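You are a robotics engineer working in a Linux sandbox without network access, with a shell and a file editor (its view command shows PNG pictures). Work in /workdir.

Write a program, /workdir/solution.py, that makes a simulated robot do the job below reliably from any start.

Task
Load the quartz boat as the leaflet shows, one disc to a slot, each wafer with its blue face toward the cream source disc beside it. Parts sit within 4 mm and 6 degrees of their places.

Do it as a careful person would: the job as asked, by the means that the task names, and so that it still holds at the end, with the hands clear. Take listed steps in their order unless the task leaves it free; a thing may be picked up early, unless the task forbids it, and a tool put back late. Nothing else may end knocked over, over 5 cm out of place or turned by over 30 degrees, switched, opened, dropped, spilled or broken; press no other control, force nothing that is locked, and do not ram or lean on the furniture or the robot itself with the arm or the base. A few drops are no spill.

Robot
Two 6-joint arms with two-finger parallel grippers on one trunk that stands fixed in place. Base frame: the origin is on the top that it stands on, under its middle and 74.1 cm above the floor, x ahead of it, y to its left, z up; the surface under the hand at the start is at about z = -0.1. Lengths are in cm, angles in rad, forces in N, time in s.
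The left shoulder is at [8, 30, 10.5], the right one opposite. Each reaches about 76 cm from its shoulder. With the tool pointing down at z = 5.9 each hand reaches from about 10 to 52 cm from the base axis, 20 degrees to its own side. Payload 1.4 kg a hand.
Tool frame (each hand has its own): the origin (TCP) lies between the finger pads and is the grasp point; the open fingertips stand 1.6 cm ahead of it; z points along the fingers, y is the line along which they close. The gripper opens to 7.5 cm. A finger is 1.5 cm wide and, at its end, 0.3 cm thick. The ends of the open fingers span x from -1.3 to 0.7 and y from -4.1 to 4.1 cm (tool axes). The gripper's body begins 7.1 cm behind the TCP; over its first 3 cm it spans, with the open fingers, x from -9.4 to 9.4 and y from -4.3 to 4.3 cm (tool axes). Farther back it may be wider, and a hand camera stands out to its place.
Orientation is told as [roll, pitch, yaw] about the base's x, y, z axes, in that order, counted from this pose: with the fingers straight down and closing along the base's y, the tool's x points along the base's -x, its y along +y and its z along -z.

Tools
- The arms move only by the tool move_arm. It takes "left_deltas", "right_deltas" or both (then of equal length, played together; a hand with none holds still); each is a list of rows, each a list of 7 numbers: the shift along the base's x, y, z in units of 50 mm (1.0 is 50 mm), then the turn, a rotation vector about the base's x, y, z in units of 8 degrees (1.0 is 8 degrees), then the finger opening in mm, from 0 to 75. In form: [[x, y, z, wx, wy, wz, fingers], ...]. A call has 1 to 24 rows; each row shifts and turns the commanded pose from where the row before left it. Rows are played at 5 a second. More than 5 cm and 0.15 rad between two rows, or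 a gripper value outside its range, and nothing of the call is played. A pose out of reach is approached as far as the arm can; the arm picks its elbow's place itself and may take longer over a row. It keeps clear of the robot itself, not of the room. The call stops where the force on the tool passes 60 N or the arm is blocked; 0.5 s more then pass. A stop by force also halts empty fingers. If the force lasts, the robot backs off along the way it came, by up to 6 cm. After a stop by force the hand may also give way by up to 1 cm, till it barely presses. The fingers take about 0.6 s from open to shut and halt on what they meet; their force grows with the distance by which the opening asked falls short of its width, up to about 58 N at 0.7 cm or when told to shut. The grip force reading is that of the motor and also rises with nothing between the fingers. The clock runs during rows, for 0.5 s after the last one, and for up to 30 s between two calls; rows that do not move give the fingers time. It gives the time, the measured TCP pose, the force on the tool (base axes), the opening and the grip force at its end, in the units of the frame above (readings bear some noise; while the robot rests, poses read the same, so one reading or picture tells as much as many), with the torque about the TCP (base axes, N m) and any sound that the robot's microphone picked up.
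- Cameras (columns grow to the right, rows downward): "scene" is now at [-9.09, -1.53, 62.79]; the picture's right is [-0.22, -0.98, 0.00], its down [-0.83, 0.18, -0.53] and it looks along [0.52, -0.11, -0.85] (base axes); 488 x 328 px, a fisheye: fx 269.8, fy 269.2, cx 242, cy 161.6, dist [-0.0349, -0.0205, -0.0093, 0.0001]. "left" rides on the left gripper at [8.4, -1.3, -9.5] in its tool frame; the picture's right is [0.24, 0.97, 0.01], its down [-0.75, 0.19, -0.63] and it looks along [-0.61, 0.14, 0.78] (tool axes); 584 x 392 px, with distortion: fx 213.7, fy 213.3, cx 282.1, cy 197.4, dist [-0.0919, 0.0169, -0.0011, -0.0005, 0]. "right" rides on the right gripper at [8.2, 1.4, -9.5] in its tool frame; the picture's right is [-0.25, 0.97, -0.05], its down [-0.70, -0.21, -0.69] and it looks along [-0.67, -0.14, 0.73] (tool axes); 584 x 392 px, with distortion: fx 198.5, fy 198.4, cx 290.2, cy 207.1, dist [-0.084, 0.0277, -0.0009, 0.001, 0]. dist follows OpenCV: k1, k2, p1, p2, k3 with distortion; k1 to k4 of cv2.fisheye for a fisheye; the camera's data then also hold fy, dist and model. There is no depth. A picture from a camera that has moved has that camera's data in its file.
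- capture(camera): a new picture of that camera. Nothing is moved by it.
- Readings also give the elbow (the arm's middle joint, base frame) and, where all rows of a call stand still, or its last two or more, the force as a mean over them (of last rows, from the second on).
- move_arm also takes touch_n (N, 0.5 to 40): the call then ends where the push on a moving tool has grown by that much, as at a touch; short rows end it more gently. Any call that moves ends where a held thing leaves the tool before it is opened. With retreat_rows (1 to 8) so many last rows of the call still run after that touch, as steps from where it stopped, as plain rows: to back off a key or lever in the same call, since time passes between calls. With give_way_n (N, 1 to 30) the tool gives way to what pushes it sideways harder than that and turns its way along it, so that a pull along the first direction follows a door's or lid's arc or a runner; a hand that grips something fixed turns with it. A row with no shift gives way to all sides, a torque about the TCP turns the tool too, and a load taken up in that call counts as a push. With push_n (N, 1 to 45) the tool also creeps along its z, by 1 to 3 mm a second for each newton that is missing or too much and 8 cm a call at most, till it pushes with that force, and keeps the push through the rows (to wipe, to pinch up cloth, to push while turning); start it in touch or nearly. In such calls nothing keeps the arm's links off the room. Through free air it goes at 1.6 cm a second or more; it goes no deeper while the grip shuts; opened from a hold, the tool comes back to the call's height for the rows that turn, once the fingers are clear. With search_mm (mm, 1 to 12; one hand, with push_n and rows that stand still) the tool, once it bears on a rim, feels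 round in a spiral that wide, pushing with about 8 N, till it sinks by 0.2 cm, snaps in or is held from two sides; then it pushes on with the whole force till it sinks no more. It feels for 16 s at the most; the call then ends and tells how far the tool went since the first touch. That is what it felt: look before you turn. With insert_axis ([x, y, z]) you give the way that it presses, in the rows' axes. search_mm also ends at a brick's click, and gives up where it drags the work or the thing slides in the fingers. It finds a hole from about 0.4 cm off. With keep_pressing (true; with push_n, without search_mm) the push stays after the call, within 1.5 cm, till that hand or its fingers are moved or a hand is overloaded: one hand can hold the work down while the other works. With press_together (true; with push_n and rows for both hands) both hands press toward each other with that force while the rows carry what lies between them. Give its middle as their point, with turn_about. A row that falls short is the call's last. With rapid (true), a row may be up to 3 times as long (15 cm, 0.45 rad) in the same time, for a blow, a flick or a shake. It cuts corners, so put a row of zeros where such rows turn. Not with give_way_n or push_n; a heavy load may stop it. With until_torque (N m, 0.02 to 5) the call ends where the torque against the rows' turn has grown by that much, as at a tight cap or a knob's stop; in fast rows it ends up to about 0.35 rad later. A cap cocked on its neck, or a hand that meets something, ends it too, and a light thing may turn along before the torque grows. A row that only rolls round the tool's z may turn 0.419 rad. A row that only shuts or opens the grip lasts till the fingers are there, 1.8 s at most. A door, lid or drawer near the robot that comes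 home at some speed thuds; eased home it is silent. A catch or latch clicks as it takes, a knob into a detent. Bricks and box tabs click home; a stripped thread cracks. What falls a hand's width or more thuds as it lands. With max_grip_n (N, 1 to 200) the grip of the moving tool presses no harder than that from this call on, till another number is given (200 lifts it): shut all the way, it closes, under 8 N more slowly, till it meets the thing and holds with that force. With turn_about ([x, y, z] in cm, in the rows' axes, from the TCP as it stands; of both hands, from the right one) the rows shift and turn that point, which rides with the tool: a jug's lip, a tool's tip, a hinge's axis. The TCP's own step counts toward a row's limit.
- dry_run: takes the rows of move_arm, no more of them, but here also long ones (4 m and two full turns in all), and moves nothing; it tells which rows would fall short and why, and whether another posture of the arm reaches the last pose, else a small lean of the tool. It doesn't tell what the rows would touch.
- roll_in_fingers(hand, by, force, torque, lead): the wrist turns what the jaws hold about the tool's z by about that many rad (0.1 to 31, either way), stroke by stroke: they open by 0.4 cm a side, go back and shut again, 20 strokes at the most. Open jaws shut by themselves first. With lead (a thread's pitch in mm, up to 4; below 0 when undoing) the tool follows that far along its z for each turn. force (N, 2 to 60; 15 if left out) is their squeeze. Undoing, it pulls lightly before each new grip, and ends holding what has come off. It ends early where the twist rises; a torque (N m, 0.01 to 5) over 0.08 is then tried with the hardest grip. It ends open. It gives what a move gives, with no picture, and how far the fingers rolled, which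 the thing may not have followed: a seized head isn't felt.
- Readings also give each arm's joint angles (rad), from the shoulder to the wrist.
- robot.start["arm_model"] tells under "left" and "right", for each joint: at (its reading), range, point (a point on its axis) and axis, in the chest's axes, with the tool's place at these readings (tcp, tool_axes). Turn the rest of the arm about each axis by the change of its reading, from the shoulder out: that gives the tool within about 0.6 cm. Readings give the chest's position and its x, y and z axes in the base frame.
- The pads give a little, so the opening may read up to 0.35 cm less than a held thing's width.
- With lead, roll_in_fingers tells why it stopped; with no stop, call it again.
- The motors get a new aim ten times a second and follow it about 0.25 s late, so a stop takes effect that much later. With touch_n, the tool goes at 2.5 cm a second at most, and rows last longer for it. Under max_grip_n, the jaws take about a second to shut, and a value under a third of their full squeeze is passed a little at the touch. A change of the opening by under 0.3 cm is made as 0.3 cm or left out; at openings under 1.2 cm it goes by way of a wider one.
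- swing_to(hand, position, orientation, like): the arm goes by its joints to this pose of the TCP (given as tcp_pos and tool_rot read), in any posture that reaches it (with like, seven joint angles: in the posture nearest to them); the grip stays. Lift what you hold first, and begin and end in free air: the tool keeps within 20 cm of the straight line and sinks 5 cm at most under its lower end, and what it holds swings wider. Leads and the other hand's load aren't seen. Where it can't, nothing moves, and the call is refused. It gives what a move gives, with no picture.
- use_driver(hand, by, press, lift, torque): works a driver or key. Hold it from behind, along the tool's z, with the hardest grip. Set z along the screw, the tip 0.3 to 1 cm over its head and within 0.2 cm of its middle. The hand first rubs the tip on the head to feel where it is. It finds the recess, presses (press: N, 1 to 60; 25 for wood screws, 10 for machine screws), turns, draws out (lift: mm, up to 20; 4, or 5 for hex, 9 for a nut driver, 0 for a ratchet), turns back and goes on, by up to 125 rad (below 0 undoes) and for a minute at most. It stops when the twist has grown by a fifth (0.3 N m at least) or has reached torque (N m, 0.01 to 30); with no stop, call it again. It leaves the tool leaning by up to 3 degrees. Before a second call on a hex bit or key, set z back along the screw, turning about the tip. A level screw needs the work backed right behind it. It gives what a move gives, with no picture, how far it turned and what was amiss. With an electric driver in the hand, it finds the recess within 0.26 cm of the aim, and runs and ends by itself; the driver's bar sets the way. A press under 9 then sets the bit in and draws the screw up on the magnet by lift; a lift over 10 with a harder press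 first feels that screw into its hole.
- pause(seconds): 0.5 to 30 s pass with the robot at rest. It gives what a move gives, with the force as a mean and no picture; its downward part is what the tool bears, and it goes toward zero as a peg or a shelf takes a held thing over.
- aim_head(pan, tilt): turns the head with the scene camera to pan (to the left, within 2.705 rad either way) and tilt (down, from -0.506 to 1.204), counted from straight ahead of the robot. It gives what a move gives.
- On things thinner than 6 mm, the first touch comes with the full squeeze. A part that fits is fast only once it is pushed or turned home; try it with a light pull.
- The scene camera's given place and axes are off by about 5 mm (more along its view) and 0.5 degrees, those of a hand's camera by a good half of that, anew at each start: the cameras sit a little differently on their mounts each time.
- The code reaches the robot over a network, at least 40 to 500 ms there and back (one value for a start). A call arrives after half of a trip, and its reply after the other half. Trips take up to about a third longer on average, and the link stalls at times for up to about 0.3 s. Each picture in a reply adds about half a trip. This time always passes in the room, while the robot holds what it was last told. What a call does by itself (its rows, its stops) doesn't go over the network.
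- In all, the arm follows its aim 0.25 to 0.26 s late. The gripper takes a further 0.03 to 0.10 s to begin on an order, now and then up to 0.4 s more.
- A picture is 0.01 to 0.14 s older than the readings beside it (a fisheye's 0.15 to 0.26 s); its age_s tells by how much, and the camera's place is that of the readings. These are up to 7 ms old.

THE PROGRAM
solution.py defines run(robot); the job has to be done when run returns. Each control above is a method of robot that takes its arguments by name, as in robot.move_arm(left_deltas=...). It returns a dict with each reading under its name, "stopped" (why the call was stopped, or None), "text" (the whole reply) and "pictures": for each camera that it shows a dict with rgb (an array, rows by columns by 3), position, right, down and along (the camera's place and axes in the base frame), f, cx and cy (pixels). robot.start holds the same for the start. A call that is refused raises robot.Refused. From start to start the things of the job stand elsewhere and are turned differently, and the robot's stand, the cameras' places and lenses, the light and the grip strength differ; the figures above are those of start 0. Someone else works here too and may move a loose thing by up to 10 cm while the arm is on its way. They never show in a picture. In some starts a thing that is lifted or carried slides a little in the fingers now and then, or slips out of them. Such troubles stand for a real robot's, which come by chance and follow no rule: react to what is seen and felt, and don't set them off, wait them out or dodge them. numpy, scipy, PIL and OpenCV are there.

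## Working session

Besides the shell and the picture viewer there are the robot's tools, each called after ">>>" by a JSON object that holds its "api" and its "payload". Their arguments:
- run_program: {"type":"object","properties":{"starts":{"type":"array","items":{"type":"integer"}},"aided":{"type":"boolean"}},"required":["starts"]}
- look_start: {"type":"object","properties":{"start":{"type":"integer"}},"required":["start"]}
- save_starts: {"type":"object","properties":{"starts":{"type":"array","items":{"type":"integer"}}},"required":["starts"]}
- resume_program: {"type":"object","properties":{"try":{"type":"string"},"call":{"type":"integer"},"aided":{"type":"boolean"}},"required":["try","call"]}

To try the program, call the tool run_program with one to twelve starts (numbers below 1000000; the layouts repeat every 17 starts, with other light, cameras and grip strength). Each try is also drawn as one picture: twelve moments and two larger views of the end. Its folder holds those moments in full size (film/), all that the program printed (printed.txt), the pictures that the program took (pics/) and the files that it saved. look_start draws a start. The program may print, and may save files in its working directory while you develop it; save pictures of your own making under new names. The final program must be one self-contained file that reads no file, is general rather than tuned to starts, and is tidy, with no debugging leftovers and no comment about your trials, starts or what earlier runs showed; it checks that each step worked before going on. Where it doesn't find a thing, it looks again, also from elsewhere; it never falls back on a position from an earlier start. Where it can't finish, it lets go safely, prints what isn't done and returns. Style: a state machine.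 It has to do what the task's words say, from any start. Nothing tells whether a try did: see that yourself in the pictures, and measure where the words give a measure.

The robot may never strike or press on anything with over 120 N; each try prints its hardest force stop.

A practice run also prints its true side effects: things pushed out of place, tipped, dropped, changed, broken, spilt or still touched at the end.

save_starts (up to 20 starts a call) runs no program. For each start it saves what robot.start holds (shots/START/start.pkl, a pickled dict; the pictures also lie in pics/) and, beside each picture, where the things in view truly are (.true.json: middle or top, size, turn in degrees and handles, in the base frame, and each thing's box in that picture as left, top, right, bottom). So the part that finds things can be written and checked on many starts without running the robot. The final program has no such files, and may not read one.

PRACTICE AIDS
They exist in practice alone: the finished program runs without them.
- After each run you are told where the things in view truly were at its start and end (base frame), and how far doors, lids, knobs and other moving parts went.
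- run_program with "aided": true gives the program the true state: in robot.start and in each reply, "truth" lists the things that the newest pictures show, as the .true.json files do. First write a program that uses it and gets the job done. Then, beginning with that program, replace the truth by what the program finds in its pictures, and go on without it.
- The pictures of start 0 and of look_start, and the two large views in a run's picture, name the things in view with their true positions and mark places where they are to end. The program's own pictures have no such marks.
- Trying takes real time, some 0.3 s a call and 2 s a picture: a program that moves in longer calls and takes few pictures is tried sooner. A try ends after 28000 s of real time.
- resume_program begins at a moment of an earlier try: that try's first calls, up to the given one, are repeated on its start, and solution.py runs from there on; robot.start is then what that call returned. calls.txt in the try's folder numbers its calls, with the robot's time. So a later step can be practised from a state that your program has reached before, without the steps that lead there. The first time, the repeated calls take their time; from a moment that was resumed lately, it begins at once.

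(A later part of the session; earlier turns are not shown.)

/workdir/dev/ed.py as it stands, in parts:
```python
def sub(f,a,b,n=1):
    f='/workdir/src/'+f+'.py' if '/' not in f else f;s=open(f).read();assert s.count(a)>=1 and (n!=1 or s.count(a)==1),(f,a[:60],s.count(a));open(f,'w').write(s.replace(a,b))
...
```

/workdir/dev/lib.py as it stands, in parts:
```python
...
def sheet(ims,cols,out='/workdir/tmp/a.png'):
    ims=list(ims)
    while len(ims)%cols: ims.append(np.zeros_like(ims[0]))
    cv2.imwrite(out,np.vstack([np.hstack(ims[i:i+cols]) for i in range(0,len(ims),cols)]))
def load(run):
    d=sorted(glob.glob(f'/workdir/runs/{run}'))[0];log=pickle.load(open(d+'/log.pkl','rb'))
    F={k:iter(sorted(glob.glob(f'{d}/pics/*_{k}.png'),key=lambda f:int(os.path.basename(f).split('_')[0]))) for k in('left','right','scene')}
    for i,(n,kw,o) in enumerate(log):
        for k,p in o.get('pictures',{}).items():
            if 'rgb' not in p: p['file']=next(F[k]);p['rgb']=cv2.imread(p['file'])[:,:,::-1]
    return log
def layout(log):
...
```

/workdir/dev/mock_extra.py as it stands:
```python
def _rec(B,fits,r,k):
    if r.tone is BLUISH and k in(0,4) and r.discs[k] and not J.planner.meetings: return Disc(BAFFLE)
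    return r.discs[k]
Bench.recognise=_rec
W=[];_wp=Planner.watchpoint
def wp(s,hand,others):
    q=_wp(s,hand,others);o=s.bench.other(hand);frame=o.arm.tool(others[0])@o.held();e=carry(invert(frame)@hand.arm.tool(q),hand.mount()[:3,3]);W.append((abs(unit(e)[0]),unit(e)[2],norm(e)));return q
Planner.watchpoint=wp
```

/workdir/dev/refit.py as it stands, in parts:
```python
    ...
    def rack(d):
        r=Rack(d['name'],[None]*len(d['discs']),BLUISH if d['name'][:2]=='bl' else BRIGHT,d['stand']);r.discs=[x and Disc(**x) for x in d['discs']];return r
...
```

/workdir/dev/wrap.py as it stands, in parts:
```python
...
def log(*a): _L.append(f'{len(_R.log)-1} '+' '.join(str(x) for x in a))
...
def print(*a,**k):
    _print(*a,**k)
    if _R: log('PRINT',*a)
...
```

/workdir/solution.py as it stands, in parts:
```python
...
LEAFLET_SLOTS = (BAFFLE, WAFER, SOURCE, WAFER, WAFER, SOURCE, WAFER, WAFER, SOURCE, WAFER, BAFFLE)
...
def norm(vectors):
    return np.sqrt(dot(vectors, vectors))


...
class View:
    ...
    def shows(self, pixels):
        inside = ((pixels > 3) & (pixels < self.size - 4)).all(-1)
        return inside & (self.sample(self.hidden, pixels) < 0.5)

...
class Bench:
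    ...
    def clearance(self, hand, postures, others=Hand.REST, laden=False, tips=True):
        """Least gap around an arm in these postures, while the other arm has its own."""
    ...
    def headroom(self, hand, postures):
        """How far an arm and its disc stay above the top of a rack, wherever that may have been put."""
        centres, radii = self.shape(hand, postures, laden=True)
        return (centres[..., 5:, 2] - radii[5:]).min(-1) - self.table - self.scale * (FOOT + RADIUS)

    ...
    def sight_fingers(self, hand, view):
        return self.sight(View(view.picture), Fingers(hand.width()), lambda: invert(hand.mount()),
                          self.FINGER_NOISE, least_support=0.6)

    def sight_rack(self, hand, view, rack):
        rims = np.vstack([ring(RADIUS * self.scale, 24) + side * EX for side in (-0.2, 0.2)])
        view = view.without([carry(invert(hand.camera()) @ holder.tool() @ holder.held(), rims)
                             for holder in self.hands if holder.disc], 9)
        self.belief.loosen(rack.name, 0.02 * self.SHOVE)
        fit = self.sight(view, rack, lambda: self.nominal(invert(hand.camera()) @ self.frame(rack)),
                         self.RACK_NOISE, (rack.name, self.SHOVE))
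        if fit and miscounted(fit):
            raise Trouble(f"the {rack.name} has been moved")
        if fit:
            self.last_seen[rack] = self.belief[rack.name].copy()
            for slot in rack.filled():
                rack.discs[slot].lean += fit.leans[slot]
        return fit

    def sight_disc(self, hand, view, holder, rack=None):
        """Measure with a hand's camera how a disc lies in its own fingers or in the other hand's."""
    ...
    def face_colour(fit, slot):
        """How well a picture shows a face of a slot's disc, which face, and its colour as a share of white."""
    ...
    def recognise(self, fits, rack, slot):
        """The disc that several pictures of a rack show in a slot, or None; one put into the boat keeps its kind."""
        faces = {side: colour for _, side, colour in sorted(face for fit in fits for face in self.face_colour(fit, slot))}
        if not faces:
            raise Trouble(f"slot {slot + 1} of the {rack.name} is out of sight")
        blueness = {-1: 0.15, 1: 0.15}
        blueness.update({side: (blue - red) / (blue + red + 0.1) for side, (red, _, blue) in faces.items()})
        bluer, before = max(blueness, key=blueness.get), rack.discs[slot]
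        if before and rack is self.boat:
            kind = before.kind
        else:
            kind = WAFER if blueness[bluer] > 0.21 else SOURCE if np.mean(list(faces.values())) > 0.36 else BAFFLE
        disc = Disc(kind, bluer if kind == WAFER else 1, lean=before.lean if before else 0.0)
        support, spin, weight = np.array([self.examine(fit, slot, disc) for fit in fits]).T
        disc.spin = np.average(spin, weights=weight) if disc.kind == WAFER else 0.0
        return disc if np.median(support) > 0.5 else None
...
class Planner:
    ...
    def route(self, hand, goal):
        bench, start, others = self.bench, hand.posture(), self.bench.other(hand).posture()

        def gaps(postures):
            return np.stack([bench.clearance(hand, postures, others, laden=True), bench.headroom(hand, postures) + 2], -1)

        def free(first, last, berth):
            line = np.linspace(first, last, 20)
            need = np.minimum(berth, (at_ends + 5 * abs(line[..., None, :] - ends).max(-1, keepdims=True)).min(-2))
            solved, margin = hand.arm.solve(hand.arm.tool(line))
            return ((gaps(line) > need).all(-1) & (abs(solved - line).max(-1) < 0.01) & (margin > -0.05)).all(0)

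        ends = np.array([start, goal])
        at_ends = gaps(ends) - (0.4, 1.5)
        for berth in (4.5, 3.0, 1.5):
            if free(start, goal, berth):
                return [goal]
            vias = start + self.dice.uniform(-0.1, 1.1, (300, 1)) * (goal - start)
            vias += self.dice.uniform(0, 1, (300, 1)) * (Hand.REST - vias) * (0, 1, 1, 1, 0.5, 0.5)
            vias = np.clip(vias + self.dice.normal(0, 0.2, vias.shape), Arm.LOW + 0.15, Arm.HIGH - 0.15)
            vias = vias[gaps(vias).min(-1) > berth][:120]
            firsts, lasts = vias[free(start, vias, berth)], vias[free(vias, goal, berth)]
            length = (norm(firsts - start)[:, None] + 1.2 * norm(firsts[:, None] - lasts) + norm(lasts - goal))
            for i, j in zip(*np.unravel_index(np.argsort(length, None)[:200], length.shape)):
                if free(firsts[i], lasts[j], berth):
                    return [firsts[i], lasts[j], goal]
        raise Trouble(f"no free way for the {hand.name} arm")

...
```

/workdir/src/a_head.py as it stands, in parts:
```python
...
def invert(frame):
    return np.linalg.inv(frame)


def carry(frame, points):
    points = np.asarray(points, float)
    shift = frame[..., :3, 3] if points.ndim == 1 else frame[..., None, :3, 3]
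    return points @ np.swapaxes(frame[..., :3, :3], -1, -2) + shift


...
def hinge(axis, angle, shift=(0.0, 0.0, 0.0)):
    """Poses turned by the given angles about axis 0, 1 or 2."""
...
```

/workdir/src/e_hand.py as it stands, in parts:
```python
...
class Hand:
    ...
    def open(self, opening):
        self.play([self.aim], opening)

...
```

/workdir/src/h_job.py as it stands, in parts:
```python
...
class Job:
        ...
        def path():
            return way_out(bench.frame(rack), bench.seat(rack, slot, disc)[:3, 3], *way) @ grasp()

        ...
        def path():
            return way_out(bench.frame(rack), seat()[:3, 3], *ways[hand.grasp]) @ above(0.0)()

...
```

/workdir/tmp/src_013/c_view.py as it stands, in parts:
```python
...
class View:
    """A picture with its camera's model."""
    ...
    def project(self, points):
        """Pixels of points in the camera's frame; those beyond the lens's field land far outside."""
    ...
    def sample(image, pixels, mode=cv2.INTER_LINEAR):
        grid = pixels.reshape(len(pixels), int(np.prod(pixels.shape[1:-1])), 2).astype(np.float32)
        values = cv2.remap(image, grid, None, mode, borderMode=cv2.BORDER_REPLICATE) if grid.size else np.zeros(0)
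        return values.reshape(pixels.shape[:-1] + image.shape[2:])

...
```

```bash
cd /workdir && cat src/h_job.py; cat dev/wrap.py
```

```text
# ---------------------------------------------------------------- the job

State = enum.Enum("State", "RISE LOCATE SURVEY IDENTIFY CHOOSE PICK CARRY HAND_OVER PLACE INSPECT "
                           "RECOVER LAY_DOWN FINISH DONE")


def misfit(hand, goal, ahead):
    """How far a spot ahead of the TCP is off its goal: across the fingers' plane, and within it."""
    step = untwist(invert(hand.tool()) @ goal)
    x, y, z = step[3:] + np.cross(step[:3], ahead * EZ)
    return np.array([abs(y) + 3.5 * norm(step[[0, 2]]), np.hypot(x, z) + 2 * abs(step[1])])


class Job:
    """The state machine: each state's method does its step, checks it and names the next state."""
    PATIENCE = 7

    def __init__(self, robot):
        self.bench = Bench(robot)
        self.planner = Planner(self.bench)
        self.hand, self.source, self.errand, self.trouble = self.bench.hands[0], None, None, None
        self.setbacks = self.most_done = self.step = 0
        self.located = False

    def run(self):
        state = State.RISE
        while state is not State.DONE:
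            try:
                state = getattr(self, state.name.lower())()
            except (Trouble, self.bench.robot.Refused) as trouble:
                print(f"Setback in {state.name}: {trouble}")
                self.trouble = trouble
                state = State.DONE if state is State.FINISH else State.RECOVER

    # ---- getting to know the work place

    def rise(self):
        """Lift both arms out of the scene camera's way."""
        for hand in self.bench.hands:
            start = hand.posture()
            lifted = np.r_[start[0], max(start[1] - 0.25, Hand.REST[1]), start[2:]]
            hand.travel([lifted, np.r_[start[0], Hand.REST[1:]], Hand.REST], opening=WIDE)
        return State.LOCATE

    def locate(self):
        """Find the things, with the arms turned elsewhere if they may hide one."""
        bench = self.bench
        missing = set(bench.find_things())
        for swing in (0.7, -0.5):
            if missing:
                for hand, side in zip(bench.hands, (1, -1)):
                    hand.travel([Hand.REST + (side * swing, 0, 0, 0, 0, 0)])
                missing &= set(bench.find_things())
                for hand in bench.hands:
                    hand.travel([Hand.REST])
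        if missing:
            raise Trouble("not found: " + ", ".join(thing.name for thing in missing))
        self.located = True
        return State.SURVEY

    def survey(self):
        """Let each hand see its fingers and the boat from unlike postures, which tells the arm's errors."""
        bench, boat = self.bench, self.bench.boat
        for hand in bench.hands:
            visited, boat_seen, fingers_seen = [], 0, 0
            while not hand.surveyed:
                costs, postures, bearings = self.planner.viewpoints(hand, bench.frame(boat), boat.end,
                                                                    5.0 if boat_seen else 7.0)
                if len(visited) == boat_seen + 3 or len(visited) == 10 or not len(costs):
                    hand.forget_errors()
                    raise Trouble(f"the {hand.name} hand does not make out the boat")
                costs += np.maximum(abs(bearings[:, 0]) - 0.4, 0)
                if visited:
                    costs -= np.minimum(norm(postures[:, None] - visited).min(1), 1.2)
                visited.append(postures[costs.argmin()])
                self.planner.go_alone(hand, visited[-1], None if hand.disc else WIDE)
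                view = bench.look(hand)
                fingers_seen += bool(bench.sight_disc(hand, view, hand) if hand.disc else bench.sight_fingers(hand, view))
                boat_seen += bool(bench.sight_rack(hand, view, boat))
                hand.surveyed = boat_seen >= 6 and fingers_seen >= 2
        return State.IDENTIFY

    def identify(self):
        """See which disc stands in which slot, and which way round."""
        bench = self.bench
        for _ in range(2):
            for rack in bench.racks:
                self.take_stock(rack)
            discs = [disc for rack in bench.racks for disc in rack.discs] + [self.hand.disc]
            if sorted(disc.kind for disc in discs if disc) == sorted(LEAFLET_SLOTS):
                break
        else:
            print("The discs in the racks are not all that the leaflet shows.")
        self.planner.plan_meetings()
        return State.CHOOSE

    def take_stock(self, rack):
        sides = (-0.25, -0.75, 0.25, 0.75) if rack is self.bench.boat else (0.0, -0.6, 0.6)
        fits = [self.view_rack(rack, side) for side in sides]
        rack.discs = [self.bench.recognise(fits, rack, slot) for slot in range(len(rack.discs))]

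    def view_rack(self, rack, side):
        """Look at a rack from above, leaning this far toward its x, with the hand that does it best."""
        bench, options, visited = self.bench, [], []
        for hand in bench.hands:
            costs, postures, bearings = self.planner.viewpoints(hand, bench.frame(rack), rack.end, 3.5)
            costs += 3 * abs(bearings[:, 0] - side) + 0.5 * abs(bearings[:, 2] - 0.7) + 0.3 * bool(hand.disc)
            options += zip(costs, itertools.repeat(hand), postures)
        for _, hand, posture in sorted(options, key=lambda option: option[0]):
            if len(visited) < 3 and all(norm(posture - other) > 0.6 for other in visited):
                visited.append(posture)
                self.planner.go_alone(hand, posture, None if hand.disc else NARROW)
                fit = bench.sight_rack(hand, bench.look(hand), rack)
                if fit:
                    return fit
        raise Trouble(f"the {rack.name} is not where it was")

    # ---- moving the discs

    def open_slots(self):
        return [slot for slot, disc in enumerate(self.bench.boat.discs) if not as_wanted(slot, disc)]

    def choose(self):
        """Settle the next disc, its slot and its grasp, in the leaflet's order."""
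        bench, boat, open_slots = self.bench, self.bench.boat, self.open_slots()
        if len(boat.discs) - len(open_slots) > self.most_done:
            self.most_done, self.setbacks = len(boat.discs) - len(open_slots), 0
            for hand in bench.hands:
                hand.failed_in.clear()
        if self.hand.disc:
            return self.choose_for_held()
        if self.setbacks > self.PATIENCE:
            return State.FINISH
        for kind in LEAFLET_STEPS[:self.step + 1]:
            sources = [(rack, slot) for rack in bench.racks for slot in rack.filled()
                       if rack.discs[slot].kind == kind and (rack is not boat or slot in open_slots)]
            errands = [Errand(self.planner, boat, slot, wanted_disc(slot))
                       for slot in open_slots if sources and LEAFLET_SLOTS[slot] == kind]
            if not errands:
                continue
            ports = [[self.planner.ports(hand, rack, slot, rack.discs[slot])[0] for hand in bench.hands]
                     for rack, slot in sources]
            costs = np.array(ports)[:, None] + [[errand.to_go[hand] for hand in bench.hands] for errand in errands]
            costs[[[boat.discs[errand.slot] is not None and source != (boat, errand.slot) for errand in errands]
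                   for source in sources]] = np.inf
            for i, j in zip(*linear_sum_assignment(np.minimum(costs.min((2, 3)), 1e3))):
                if np.isfinite(costs[i, j]).any():
                    k, grasp = np.unravel_index(costs[i, j].argmin(), costs.shape[2:])
                    self.source, self.errand, self.hand = sources[i], errands[j], bench.hands[k]
                    self.hand.grasp = int(grasp)
                    return State.PICK
            raise Trouble(f"no {kind} can be brought to its slot")
        return State.INSPECT

    def choose_for_held(self):
        """Find the disc in hand its slot in the boat or, where that keeps failing, one in a cassette."""
        bench, hand = self.bench, self.hand
        in_boat = [(bench.boat, slot, wanted_disc(slot)) for slot, kind in enumerate(LEAFLET_SLOTS)
                   if kind == hand.disc.kind and self.setbacks <= self.PATIENCE]
        aside = [(rack, slot, Disc(hand.disc.kind, facing))
                 for rack in bench.cassettes for slot in range(len(rack.discs)) for facing in (1, -1)]
        for places in (in_boat, aside):
            errands = [Errand(self.planner, rack, slot, disc) for rack, slot, disc in places if not rack.discs[slot]]
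            costs = [errand.to_go[hand][hand.grasp] for errand in errands]
            if np.isfinite(costs).any():
                self.errand = errands[np.argmin(costs)]
                return State.CARRY
        raise Trouble(f"no slot within reach for the {hand.disc.kind}")

    def pick(self):
        """Straddle the disc's rim, grip it and draw it out in its own plane."""
        bench, hand, (rack, slot) = self.bench, self.hand, self.source
        disc = rack.discs[slot]
        way = self.planner.ports(hand, rack, slot, disc)[1][hand.grasp]
        on_rim = grasp_poses(disc, bench.scale)[hand.grasp]

        def grasp():
            return bench.seat(rack, slot, disc) @ on_rim

        def path():
            return way_out(bench.frame(rack), bench.seat(rack, slot, disc)[:3, 3], *way) @ grasp()

        def check():
            if not bench.sight_rack(hand, bench.look(hand), rack):
                raise Trouble(f"the {rack.name} is not where it was")

        self.planner.go_alone(hand, hand.arm.solve(path()[1])[0], NARROW)
        check()
        hand.way_out = lambda: path()[:2]
        self.line_up(hand, lambda: shifted(grasp(), 1.5 * EZ) @ pose(shift=-1.5 * EZ), check, 1.0, (0.2, 0.4))
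        self.line_up(hand, grasp, check, 1.0, (0.12, 0.2))
        hand.take(disc, invert(on_rim))
        rack.discs[slot], hand.way_out = None, path
        hand.nudge(path()[0], 0.3)
        bench.holds(hand, rack)
        self.withdraw(hand)
        if not bench.holds(hand, rack):
            raise Trouble(f"the {disc.kind} does not show in the {hand.name} hand")
        return State.CARRY

    def carry(self):
        straight = self.errand.next_grasp(self.hand, self.bench.other(self.hand)) is None
        return State.PLACE if straight else State.HAND_OVER

    def hand_over(self):
        """Pass the disc to the other hand, which turns it round or brings it within reach of its slot."""
        bench, giver = self.bench, self.hand
        taker, disc = bench.other(giver), giver.disc
        taker.grasp = self.errand.next_grasp(giver, taker)
        postures = self.planner.meetings[self.planner.meeting_key(*(hand.grasp for hand in bench.hands))][1]
        on_rim = grasp_poses(disc, bench.scale)[taker.grasp]

        def grasp():
            return giver.tool() @ giver.held() @ on_rim

        def check():
            if not bench.sees_disc(taker, giver):
                raise Misfit(f"the {taker.name} hand does not see the {disc.kind} that it is to take")

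        self.planner.go_alone(giver, postures[bench.hands.index(giver)])
        bench.holds(giver)
        self.planner.go(taker, taker.arm.solve(grasp() @ BACK_OFF)[0], ROOMY)
        taker.way_out = lambda: np.array([grasp() @ BACK_OFF])
        self.line_up(taker, lambda: grasp() @ pose(shift=-3.0 * EZ), check, 1.0, (0.4, 0.5))
        self.line_up(taker, grasp, check, 1.0, (0.12, 0.2))
        taker.take(disc, invert(on_rim))
        if not bench.holds(taker):
            taker.release(ROOMY)
            raise Misfit(f"the {taker.name} hand has missed the {disc.kind}")
        self.hand, taker.way_out, clear = taker, None, giver.tool() @ BACK_OFF
        giver.way_out = lambda: np.array([clear])
        giver.release(ROOMY)
        self.withdraw(giver)
        if not bench.holds(taker):
            raise Misfit(f"the {disc.kind} does not show in the {taker.name} hand")
        return State.CARRY

    def place(self):
        """Lower the disc into its grooves, seen edge on by its own hand and face on by the other."""
        bench, hand, errand = self.bench, self.hand, self.errand
        rack, slot, disc, watcher = errand.rack, errand.slot, hand.disc, bench.other(hand)
        costs, ways = errand.ports[hand]
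        if disc.kind != WAFER:
            hand.grasp = int(costs.argmin())
            hand.hold = invert(grasp_poses(disc, bench.scale)[hand.grasp])

        def seat():
            return bench.seat(rack, slot, errand.wanted)

        def above(height):
            return lambda: shifted(seat(), height * EZ) @ invert(hand.held())

        def path():
            return way_out(bench.frame(rack), seat()[:3, 3], *ways[hand.grasp]) @ above(0.0)()

        def check(witnesses=(hand,)):
            rack_seen = disc_seen = False
            for viewer in (hand, watcher):
                view = bench.look(viewer)
                rack_seen |= bool(bench.sight_rack(viewer, view, rack)) and viewer in witnesses
                disc_seen |= bool(bench.sight_disc(viewer, view, hand, rack))
            if not rack_seen:
                raise Trouble(f"the {rack.name} is not where it was")
            if not disc_seen:
                raise Trouble(f"the {disc.kind} does not show in the {hand.name} hand")

        postures = hand.arm.solve(np.array([above(0.0)(), *path()]))[0]
        self.planner.go_alone(hand, postures[-1])
        self.planner.go(watcher, self.planner.watchpoint(watcher, postures), NARROW)
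        check(bench.hands)
        hand.way_out = path
        hand.travel(hand.arm.solve(path()[-2::-1])[0], 0.05)
        self.line_up(hand, above(1.6), check, 5.5, (0.11, 0.25))
        self.line_up(hand, above(0.6), check, 5.5, (0.14, 0.2))
        self.line_up(hand, above(0.1), check, 5.5, (0.16, 0.2))
        hand.release(NARROW)
        rack.discs[slot], hand.way_out = errand.wanted, lambda: path()[:3]
        hand.nudge(shifted(hand.tool(), 1.5 * EZ) @ pose(shift=-2.0 * EZ), 0.5)
        fits = [bench.sight_rack(hand, bench.look(hand), rack)]
        self.withdraw(hand)
        fits.append(bench.sight_rack(watcher, bench.look(watcher), rack))
        if not any(fit and bench.examine(fit, slot, errand.wanted)[0] > 0.5 for fit in fits):
            raise Trouble(f"the {disc.kind} does not show in its slot")
        return State.CHOOSE

    def line_up(self, hand, goal, check, ahead, allowed):
        """Move toward goal() and look, till the pictures show the hand there; never push on what holds it up."""
        for _ in range(6):
            for gain in (1.0, 0.8, 0.8):
                if (misfit(hand, goal(), ahead) < 0.75 * np.array(allowed)).all() or hand.held_up():
                    break
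                hand.nudge(goal(), gain=gain)
            check()
            if (misfit(hand, goal(), ahead) < allowed).all():
                return
            if hand.held_up():
                break
        raise Misfit(f"the {hand.name} hand does not line up")

    @staticmethod
    def withdraw(hand):
        """Go the rest of the way out of a rack or a hand-over."""
        if hand.way_out:
            path = hand.way_out()
            to_go = norm((np.array([hand.tool(), *path]) - path[-1])[:, :3, 3])
            path = path[to_go[1:] <= max(to_go[0] - 0.5, 0)]
            hand.nudge(path[0], 0.5)
            if len(path) > 1:
                hand.travel(hand.arm.solve(path[1:])[0], 0.05)
            hand.way_out = None

    # ---- ending, and getting over setbacks

    def inspect(self):
        """Look the boat over from both ends after each step of the leaflet; what is amiss is taken up again."""
        boat = self.bench.boat
        kinds, open_slots = boat.kinds(), self.open_slots()
        self.take_stock(boat)
        if boat.kinds() != kinds:
            raise Trouble("the boat does not hold the discs that were put in")
        if not set(self.open_slots()) <= set(open_slots):
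            raise Misfit("a disc does not stand as the leaflet shows")
        self.step += 1
        return State.CHOOSE if self.step < len(LEAFLET_STEPS) else State.FINISH

    def recover(self):
        """Get clear, make sure of what the hand holds, and start over from as far back as is needed."""
        bench, self.setbacks = self.bench, self.setbacks + 1
        if self.setbacks > self.PATIENCE + 2 * bool(self.hand.disc):
            return State.LAY_DOWN if self.setbacks <= self.PATIENCE + 5 else State.FINISH
        if not self.located:
            return State.RISE
        for hand in (bench.other(self.hand), self.hand):
            hand.failed_in.append(hand.posture())
            if hand.disc and hand is not self.hand or not hand.disc and hand.opening < NARROW:
                hand.release(NARROW)
            self.withdraw(hand)
            self.planner.rest(hand)
        if self.hand.disc and not self.still_holds(self.hand):
            print(f"The {self.hand.disc.kind} is no longer in the {self.hand.name} hand.")
            self.hand.disc = None
        elif isinstance(self.trouble, Misfit) and self.setbacks % 2:
            return State.CHOOSE
        if self.setbacks == 4:
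            for hand in bench.hands:
                hand.forget_errors()
        return State.LOCATE

    def still_holds(self, hand):
        """Look for the disc against several backgrounds."""
        sightings = 0
        for tilt in (0.9, 0.45, 0.0):
            hand.travel([Hand.REST + (0, 0, 0, tilt, 0, 0)])
            sightings += self.bench.holds(hand)
        return sightings > 1

    def lay_down(self):
        """Set a disc that no slot would take down on the table."""
        for hand in self.bench.hands:
            self.withdraw(hand)
        if self.hand.disc:
            over, down = self.planner.bare_spot(self.hand)
            self.planner.go_alone(self.hand, over)
            self.hand.nudge(self.hand.arm.tool(down), 0.5)
            self.hand.release(ROOMY)
            self.hand.nudge(self.hand.tool() @ pose(shift=-2.5 * EZ), 0.2)
            self.hand.travel([over])
        return State.FINISH

    def finish(self):
        for slot in self.open_slots():
            print(f"Not done: slot {slot + 1} of the boat does not hold its {LEAFLET_SLOTS[slot]} as the leaflet shows.")
        if not self.open_slots():
            print("The boat is loaded as the leaflet shows.")
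        for hand in self.bench.hands if self.located else ():
            self.planner.rest(hand)
        return State.DONE


def run(robot):
    Job(robot).run()

# ================= development wrapper
import pickle as _pk, time as _time, traceback as _tb
np.set_printoptions(suppress=True,linewidth=250,precision=2)
_L=[];_F=[];_R=None;_DEG=np.repeat([57.3,1],3)
def log(*a): _L.append(f'{len(_R.log)-1} '+' '.join(str(x) for x in a))
class _Rec:
    def __init__(s,robot):
        s._r=robot;s.start=robot.start;s.Refused=robot.Refused;s.log=[('start',{},s._slim(robot.start))]
    def _slim(s,o):
        o=dict(o);o['pictures']={k:{a:b for a,b in p.items() if a!='rgb'} for k,p in o.get('pictures',{}).items()};return o
    def __getattr__(s,n):
        def f(**kw):
            o=getattr(s._r,n)(**kw);s.log.append((n,kw,s._slim(o)))
            for p in o.get('pictures',{}).values(): p['call']=len(s.log)-1
            odd=[(k,o[k]) for k in o if k not in s.start and k not in('taken','truth') and 'allow a turn' not in k and 'mean force' not in k]
            if o.get('stopped') or odd: log('!!',o.get('stopped'),odd)
            return o
        return f
_locate=locate;_quiet=[0]
def locate(view,shape,guess,spread):
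    f=_locate(view,shape,guess,spread);d=untwist(invert(guess)@f.frame);sh=getattr(shape,'disc',shape);nm=getattr(sh,'name',getattr(sh,'kind','fingers'));c=view.picture.get('call')
    if not _quiet[0]: log('  fit',_R.log[c][1].get('camera',' ')[0],nm,f.count,f'{f.support:.2f} m {f.merit:.0f} chi {np.sqrt(d@np.linalg.solve(spread,d)):.1f}',d*_DEG,*(('sd',np.sqrt(np.diag(f.spread))[[0,4,5]]*[57.3,1,1]) if nm in THICKNESS else ()))
    def dump(s): return {k:(dump(v) if k in('disc','rack') else [x and dump(x) for x in v] if k=='discs' else v) for k,v in s.__dict__.items() if k not in('bars','spots')}
    _F.append(dict(call=c,name=nm,frame=f.frame,marks=getattr(f,'marks',None),met=getattr(f,'met',None),guesses=[guess],spread=spread,support=f.support,count=f.count,post=f.spread,merit=f.merit,exam=_quiet[0],
       hidden=np.packbits(view.hidden>.5),shape=dump(shape)))
    return f
_examine=Bench.examine;_recognise=Bench.recognise;_E=[]
def _ex(s,fit,slot,disc):
    _quiet[0]+=1;r=_examine(s,fit,slot,disc);_quiet[0]-=1;_E.append(f'{r[0]:.2f}'+(f'/{np.degrees(r[1]):.1f}' if disc.kind==WAFER else ''))
    if not _quiet[0]: log('  exam',_E.pop())
    return r
def _rec(s,fits,rack,slot):
    _quiet[0]+=1;_E.clear()
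    try: d=_recognise(s,fits,rack,slot)
    finally: _quiet[0]-=1
    log('  rec',rack.name[:4],slot,d and (d.kind[0],d.facing),*_E,*[f'{sd}:{np.mean(c):.2f}/{(c[2]-c[0])/(c[2]+c[0]+.1):.2f}' for w,sd,c in sorted((x for f in fits for x in s.face_colour(f,slot)),reverse=True)],f'spin {np.degrees(d.spin):.1f}' if d and d.kind==WAFER else '');return d
Bench.examine=_ex;Bench.recognise=_rec
_misfit=misfit
def misfit(hand,goal,ahead):
    m=_misfit(hand,goal,ahead);s=untwist(invert(hand.tool())@goal);s[3:]+=np.cross(s[:3],ahead*EZ)
    line=f'    {hand.name[0]} off {m} {s*_DEG} lag {norm((hand.aim-hand.read_tool())[:3,3]):.2f} F {norm(np.array(hand.reading[hand.name+"_wrist_force"])):.0f}'
    if not _L[-1].endswith(line): log(line)
    return m
def _patch(name):
    g=getattr(Job,name)
    def f(s):
        h=s.hand;log('==',name.upper(),*( (h.name,h.grasp,s.source and (s.source[0].name,s.source[1]),'->',s.errand and s.errand.slot) if h and name in('pick','place','hand_over') else ()))
        r=g(s)
        if s.hand and s.hand.disc: log('   grip',s.bench.belief[s.hand.name,'grip']*_DEG,'w',s.hand.width(),s.hand.reading[s.hand.name+'_grasp_force'])
        if name=='place': log('   leans',np.degrees([d.lean if d else np.nan for d in s.bench.boat.discs]).round(1))
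        if name in('locate','identify'): log('   ',{t.name:s.bench.belief[t.name]*[1,1,57.3] for t in s.bench.racks+[s.bench.leaflet] if t.name in s.bench.belief.spans},s.bench.scale,s.bench.table)
        return r
    setattr(Job,name,f)
for _s in State:
    if hasattr(Job,_s.name.lower()): _patch(_s.name.lower())
_print=print
def print(*a,**k):
    _print(*a,**k)
    if _R: log('PRINT',*a)
_run=run
def run(robot):
    global _R
    _R=_Rec(robot);t0=_time.process_time()
    try: _run(_R)
    except BaseException: log(_tb.format_exc());raise
    finally:
        log('cpu',_time.process_time()-t0)
        _pk.dump(_R.log,open('log.pkl','wb'));_pk.dump(_F,open('fits.pkl','wb'));open('log.txt','w').write('\n'.join(_L)+'\n')
```

```bash
cd /workdir && awk 'length>120{print FILENAME":"FNR": "length}' src/*.py; cat dev/ed.py; python -m pyflakes --version 2>&1 | head -1; python -m pycodestyle --version 2>&1 | head -1; ls runs/018_start38; ls runs/018_start38/film | head -20
```

```text
src/f_bench.py:209: 122
src/g_plan.py:57: 122
src/h_job.py:78: 122
src/h_job.py:372: 121
def sub(f,a,b,n=1):
    f='/workdir/src/'+f+'.py' if '/' not in f else f;s=open(f).read();assert s.count(a)>=1 and (n!=1 or s.count(a)==1),(f,a[:60],s.count(a));open(f,'w').write(s.replace(a,b))
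def cut(f,a,z,b):
    f='/workdir/src/'+f+'.py' if '/' not in f else f;s=open(f).read();i=s.index(a);j=s.index(z,i+1) if z else len(s);open(f,'w').write(s[:i]+b+s[j:])
python3.13: No module named pyflakes
python3.13: No module named pycodestyle
calls.txt
film
film.png
fits.pkl
log.pkl
log.txt
pics
printed.txt
solution.py
00_0s.png
01_27s.png
02_81s.png
03_133s.png
04_200s.png
05_328s.png
06_452s.png
07_694s.png
08_811s.png
09_956s.png
10_1183s.png
11_1330s.png
```

View /workdir/runs/018_start38/film.png

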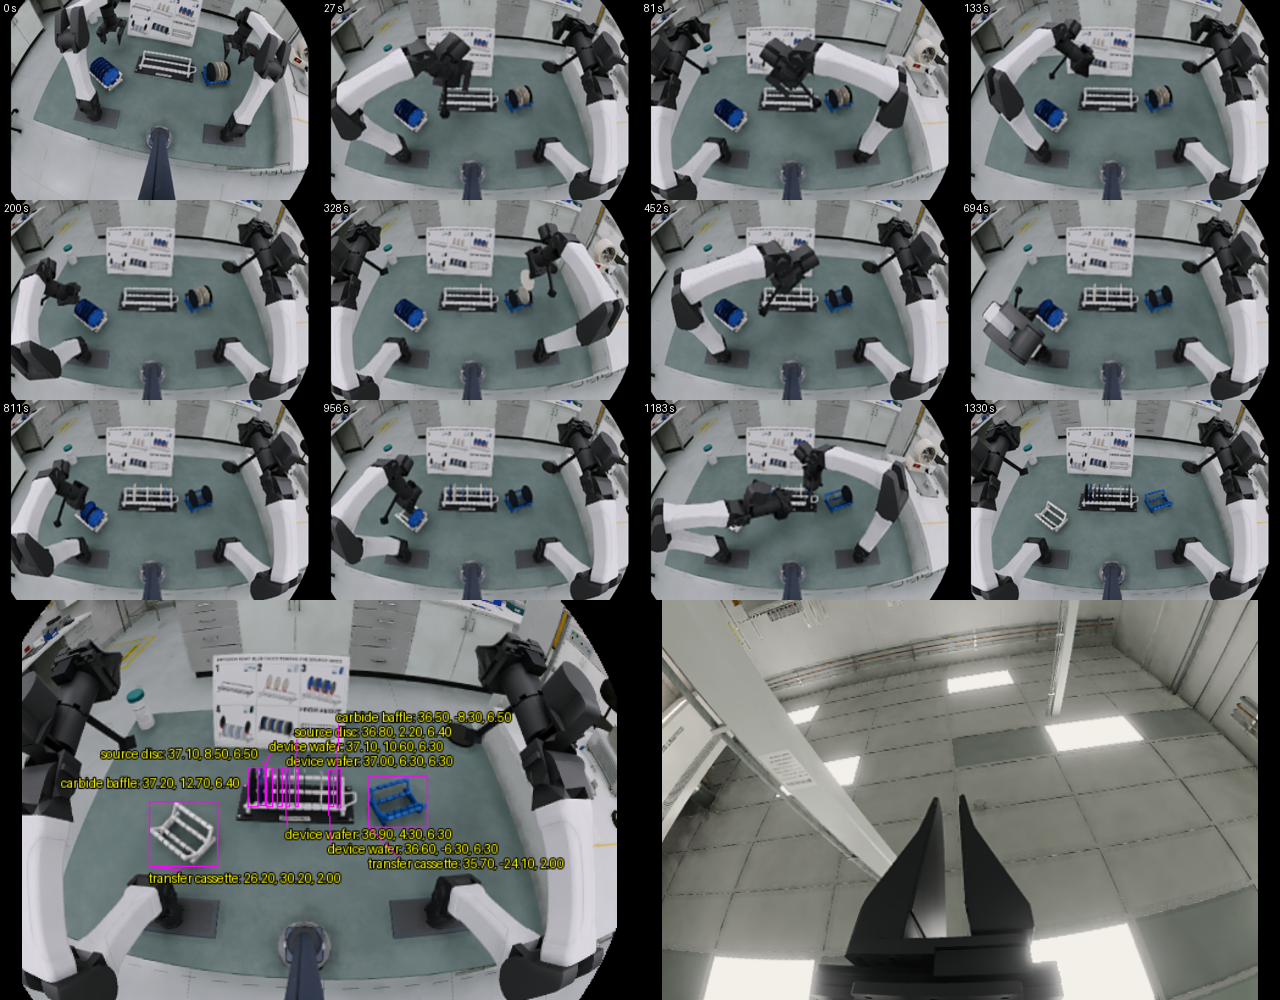

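```bash
cd /workdir && export OMP_NUM_THREADS=1 OPENBLAS_NUM_THREADS=1 && rm -f tmp/a.png && cat dev/lib.py | head -40; ls runs/018_start38/pics | head -5; ls runs/018_start38/pics | wc -l; ls shots | wc -l; cat runs/018_start38/pics/$(ls runs/018_start38/pics | grep json | sed -n 20p) | head -c 700
```

```text
import glob,pickle,json,os,sys,time
for _f in sorted(glob.glob('/workdir/src/*.py')): exec(compile(open(_f).read(),_f,'exec'))
np.set_printoptions(suppress=True,linewidth=200,precision=2)
def sheet(ims,cols,out='/workdir/tmp/a.png'):
    ims=list(ims)
    while len(ims)%cols: ims.append(np.zeros_like(ims[0]))
    cv2.imwrite(out,np.vstack([np.hstack(ims[i:i+cols]) for i in range(0,len(ims),cols)]))
def load(run):
    d=sorted(glob.glob(f'/workdir/runs/{run}'))[0];log=pickle.load(open(d+'/log.pkl','rb'))
    F={k:iter(sorted(glob.glob(f'{d}/pics/*_{k}.png'),key=lambda f:int(os.path.basename(f).split('_')[0]))) for k in('left','right','scene')}
    for i,(n,kw,o) in enumerate(log):
        for k,p in o.get('pictures',{}).items():
            if 'rgb' not in p: p['file']=next(F[k]);p['rgb']=cv2.imread(p['file'])[:,:,::-1]
    return log
def layout(log):
    L={}
    for n,kw,o in log:
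        for t in o.get('truth') or []:
            y=np.radians(t.get('yaw',0))
            if t['name']=='quartz boat': s=t['size'][0]/29.3;L['s']=s;L.setdefault('boat',(t['centre'][0]-1.62*s*np.cos(y),t['centre'][1]-1.62*s*np.sin(y),t['yaw']))
            if t['name']=='transfer cassette': L.setdefault('w' if t['size'][0]/t['size'][1]>1.25 else 'b',(*t['centre'][:2],t['yaw']));L['z']=t['foot_top_z'][0]
            if t['name']=='leaflet': L['leaflet']=(t['centre'][0]+t['size'][1]/2*np.sin(y),t['centre'][1]-t['size'][1]/2*np.cos(y),t['yaw']);L['lw']=t['size'][0]
    return L

class Fake:
    def __init__(s,log): s.start=log[0][2]
    def capture(s,camera): return s.start
def hands(log,b=None):
    b=b or Belief();return [Hand(Fake(log),b,n,(6,y,10.5)) for n,y in(('left',30),('right',-30))]
def overlay(view,fits,sc=2,rot=True):
    im=cv2.resize((255*(view.picture['rgb'][:,:,::-1]/255.)**.75).astype(np.uint8),None,fx=sc,fy=sc,interpolation=cv2.INTER_CUBIC)
    for f in fits:
        if not hasattr(f,'marks'): continue
        for u,ok,k in zip(view.project(carry(f.frame,f.marks['point'])),f.met,f.marks['kind']):
            cv2.circle(im,tuple(np.round(((u+.5)*sc-.5)*8).astype(int)),8,((0,255,255) if k==NOTCH else (0,255,0)) if ok else ((255,0,255) if k==NOTCH else (0,0,255)),-1,cv2.LINE_AA,3)
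    return im[::-1,::-1].copy() if rot else im
000_left.json
000_left.png
000_right.json
000_right.png
000_scene.json
472
17
{"position": [15.68, 3.21, 23.4], "right": [0.6185, 0.3578, 0.6995], "down": [-0.0642, -0.8643, 0.4988], "along": [0.7831, -0.3533, -0.5117], "f": 234.9, "cx": 294.7, "cy": 198.9, "fy": 233.8, "dist": [-0.1043, 0.0084, -0.0012, 0.0003, 0], "model": "radial", "age_s": 0.09}
```

```bash
cd /workdir && export OMP_NUM_THREADS=1 OPENBLAS_NUM_THREADS=1 && rm -f tmp/a.png && cat > dev/leaf.py <<'E'
exec(open('/workdir/dev/lib.py').read())
ims=[];done=set()
for d in sorted(glob.glob('/workdir/runs/0[01]*'),reverse=True):
    st=int(d.split('start')[1])
    if st in done or not os.path.exists(d+'/log.pkl'): continue
    L=layout(pickle.load(open(d+'/log.pkl','rb')))
    if 'leaflet' not in L or 'z' not in L: continue
    x,y,yaw=L['leaflet'];fr=hinge(2,np.radians(yaw),(x,y,L['z']))
    u,v=np.meshgrid(np.linspace(-23,23,400),np.linspace(29,-2,270))
    P=carry(fr,np.stack([u,v*.36,v],-1).reshape(-1,3)).reshape(270,400,3)
    best=None
    for j in glob.glob(d+'/pics/*t.json'):
        c=json.load(open(j));c['rgb']=np.zeros((8,8,3),np.uint8)
        V=View(c);loc=carry(invert(V.frame),P[40:240:40,40:370:40].reshape(-1,3))
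        if loc[:,2].min()<3: continue
        px=V.project(loc)
        if (px<5).any() or (px[:,0]>580).any() or (px[:,1]>300).any(): continue
        if ((abs(px[:,0]-292)<70)&(px[:,1]>190)).mean()>.1: continue
        a=cv2.contourArea(cv2.convexHull(px.astype(np.float32)))
        if best is None or a>best[0]: best=(a,j,c)
    if best is None: continue
    a,j,c=best;c['rgb']=cv2.imread(j[:-4]+'png');V=View(c)
    im=V.sample(c['rgb'],V.project(carry(invert(V.frame),P.reshape(-1,3)).reshape(P.shape)),cv2.INTER_CUBIC)
    cv2.putText(im,str(st),(2,16),0,.6,(0,0,255),2);ims.append((a,im));done.add(st)
    if len(ims)==26: break
ims=[i for a,i in sorted(ims,key=lambda t:-t[0])[:16]]
sheet(ims,4);print(len(ims))
E
python dev/leaf.py
```

```text
16
```

View /workdir/tmp/a.png

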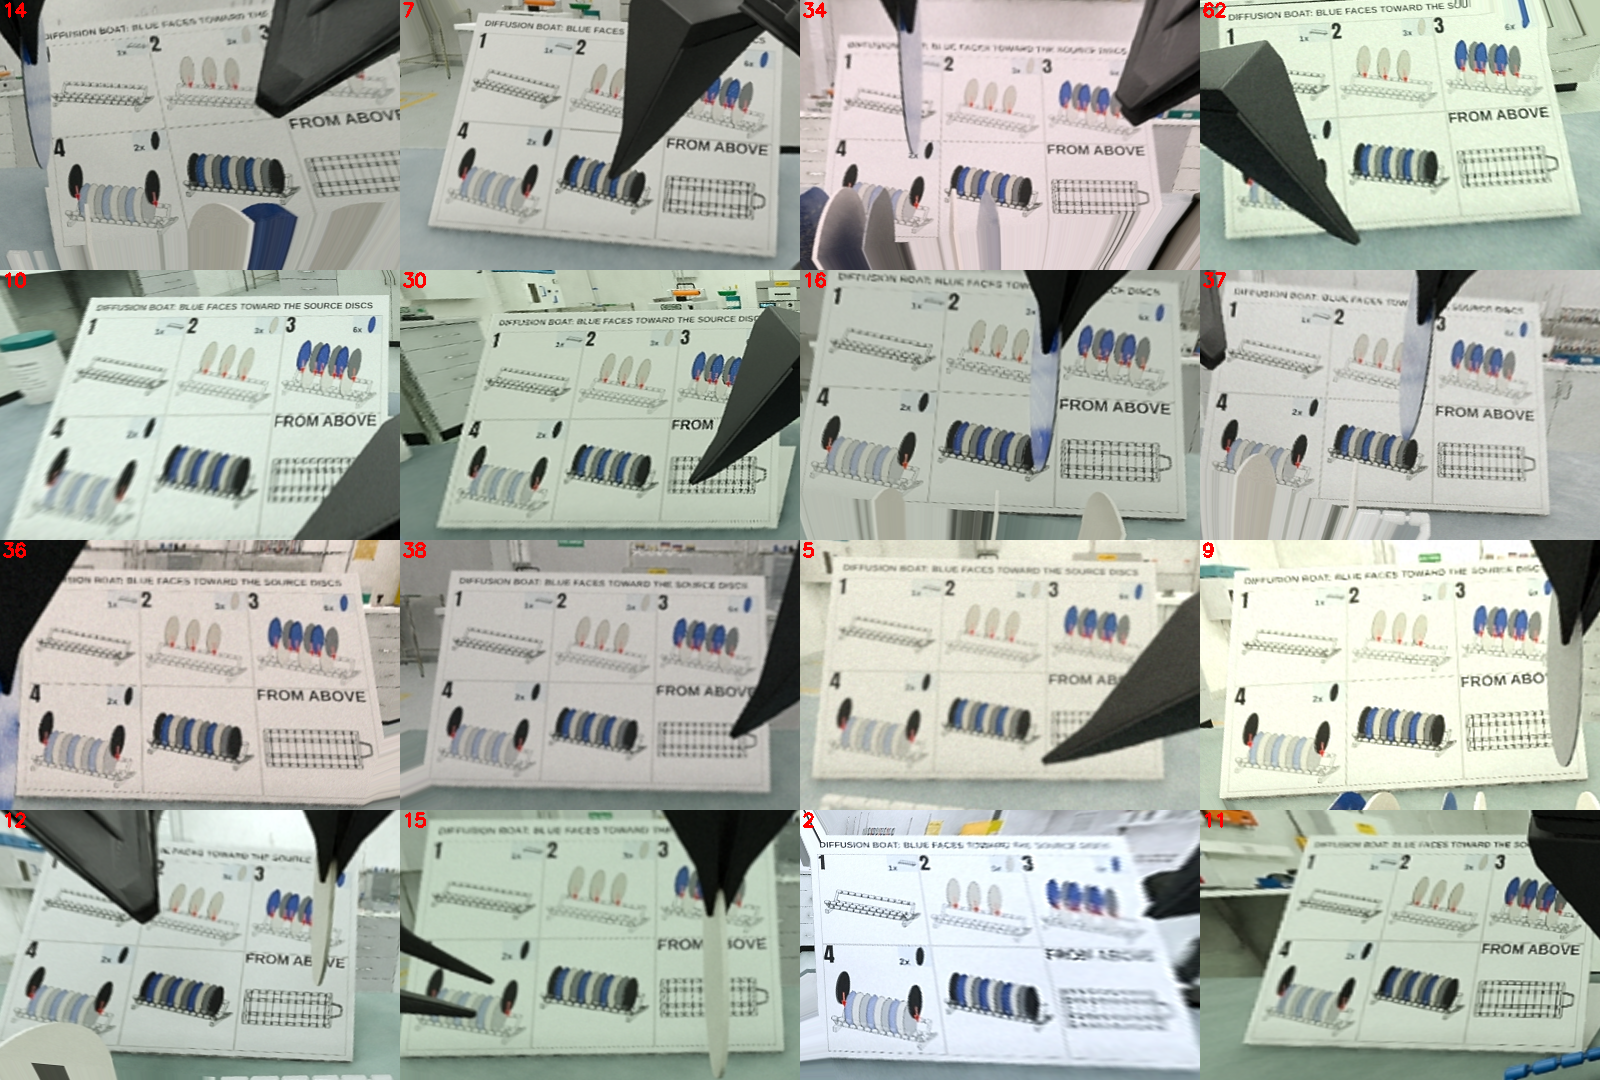

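```bash
cd /workdir && export OMP_NUM_THREADS=1 OPENBLAS_NUM_THREADS=1 && cp -r src tmp/src_018 && python - <<'E'
exec(open('dev/ed.py').read())
sub('f_bench','''        faces = {side: colour for _, side, colour in sorted(face for fit in fits for face in self.face_colour(fit, slot))}
''','''        glimpses = sorted(face for fit in fits for face in self.face_colour(fit, slot))
        faces = {side: colour for _, side, colour in glimpses}
''')
sub('f_bench','''self.RACK_NOISE, (rack.name, self.SHOVE))''','''self.RACK_NOISE, (rack.name, self.SHOVE), least_support=0.36)''')
sub('g_plan','''            return np.stack([bench.clearance(hand, postures, others, laden=True), bench.headroom(hand, postures) + 2], -1)
''','''            around = bench.clearance(hand, postures, others, laden=True)
            return np.stack([around, bench.headroom(hand, postures) + 2], -1)
''')
sub('g_plan','''length = (norm(firsts - start)[:, None] + 1.2 * norm(firsts[:, None] - lasts) + norm(lasts - goal))''','''length = norm(firsts - start)[:, None] + 1.2 * norm(firsts[:, None] - lasts) + norm(lasts - goal)''')
sub('h_job','''                fingers_seen += bool(bench.sight_disc(hand, view, hand) if hand.disc else bench.sight_fingers(hand, view))
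''','''                own = bench.sight_disc(hand, view, hand) if hand.disc else bench.sight_fingers(hand, view)
                fingers_seen += bool(own)
''')
sub('h_job','''            print(f"Not done: slot {slot + 1} of the boat does not hold its {LEAFLET_SLOTS[slot]} as the leaflet shows.")
''','''            print(f"Not done: the boat's slot {slot + 1} lacks a {LEAFLET_SLOTS[slot]} set as the leaflet shows.")
''')
sub('h_job','except (Trouble, self.bench.robot.Refused) as trouble:','except (Trouble, self.bench.robot.Refused, np.linalg.LinAlgError) as trouble:')
E
cat > dev/final.sh <<'E'
export OMP_NUM_THREADS=1 OPENBLAS_NUM_THREADS=1
cd /workdir && cat src/*.py > solution.py && python -c "import solution" && python dev/mock.py 7 && awk 'length>120{print "long",FNR}' solution.py && python - <<'P'
import ast,re,collections
s=open('/workdir/solution.py').read();t=ast.parse(s);c=collections.Counter(re.findall(r'\w+',s))
names=set()
for n in ast.walk(t):
    if isinstance(n,(ast.FunctionDef,ast.ClassDef)): names.add(n.name)
    if isinstance(n,ast.Name) and isinstance(n.ctx,ast.Store): names.add(n.id)
    if isinstance(n,ast.Attribute) and isinstance(n.ctx,ast.Store): names.add(n.attr)
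print('used once:',sorted(n for n in names if c[n]==1))
for f in ast.walk(t):
    if isinstance(f,ast.FunctionDef):
        st={n.id for n in ast.walk(f) if isinstance(n,ast.Name) and isinstance(n.ctx,ast.Store)}|{a.arg for a in f.args.args}
        ld={n.id for n in ast.walk(f) if isinstance(n,ast.Name) and isinstance(n.ctx,ast.Load)}
        u=st-ld-{'_','self'}
        if u: print(f.name,u)
print('blank issues:',len(re.findall(r'\n\n\n\n',s)),len(re.findall(r'[^\n]\n\n?(?:class|def|@dataclass) ',s)),len(re.findall(r' \n',s)))
P
echo final built
E
sh dev/final.sh; wc -l solution.py; tail -5 solution.py; grep -n -B3 "^# ------" solution.py | head -60
```

```text
The boat is loaded as the leaflet shows.
7 11 871 298 201 (0.11, 2) 39 [ 0.75  0.5  25.94] [ 0.87  0.5  25.94]
used once: ['__getitem__', 'finish', 'hand_over', 'identify', 'inspect', 'lay_down', 'pick', 'recover', 'survey']
strokes {'eye'}
blank issues: 0 6 0
final built
1682 solution.py
        return State.DONE


def run(robot):
    Job(robot).run()
50-    """A hand or a disc did not get to its goal, though all things were seen where they were expected."""
51-
52-
53:# ---------------------------------------------------------------- geometry
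--
137-    return radius * np.stack([0 * angle, np.sin(angle), np.cos(angle)], -1)
138-
139-
140:# ---------------------------------------------------------------- the things
--
339-                                          unit(back - front)[outermost], EDGE) for t in np.linspace(0.1, 0.8, 8)])
340-
341-
342:# ---------------------------------------------------------------- pictures
--
627-    return view.project(carry(frame, marks["point"] + (weight @ offsets / weight.sum(1))[:, None] * EX)), depth * sound
628-
629-
630:# ---------------------------------------------------------------- the robot
--
861-        self.joints, self.load = joints, self.arm.load(joints)
862-
863-
864:# ---------------------------------------------------------------- the work place
--
1084-        support, spin, weight = np.array([self.examine(fit, slot, disc) for fit in fits]).T
1085-        disc.spin = np.average(spin, weights=weight) if disc.kind == WAFER else 0.0
1086-        return disc if np.median(support) > 0.5 else None
1087:# ---------------------------------------------------------------- planning
--
1298-            and max(abs(disc.spin), abs(disc.lean)) < np.radians(3.5))
1299-
1300-
1301:# ---------------------------------------------------------------- the job
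```

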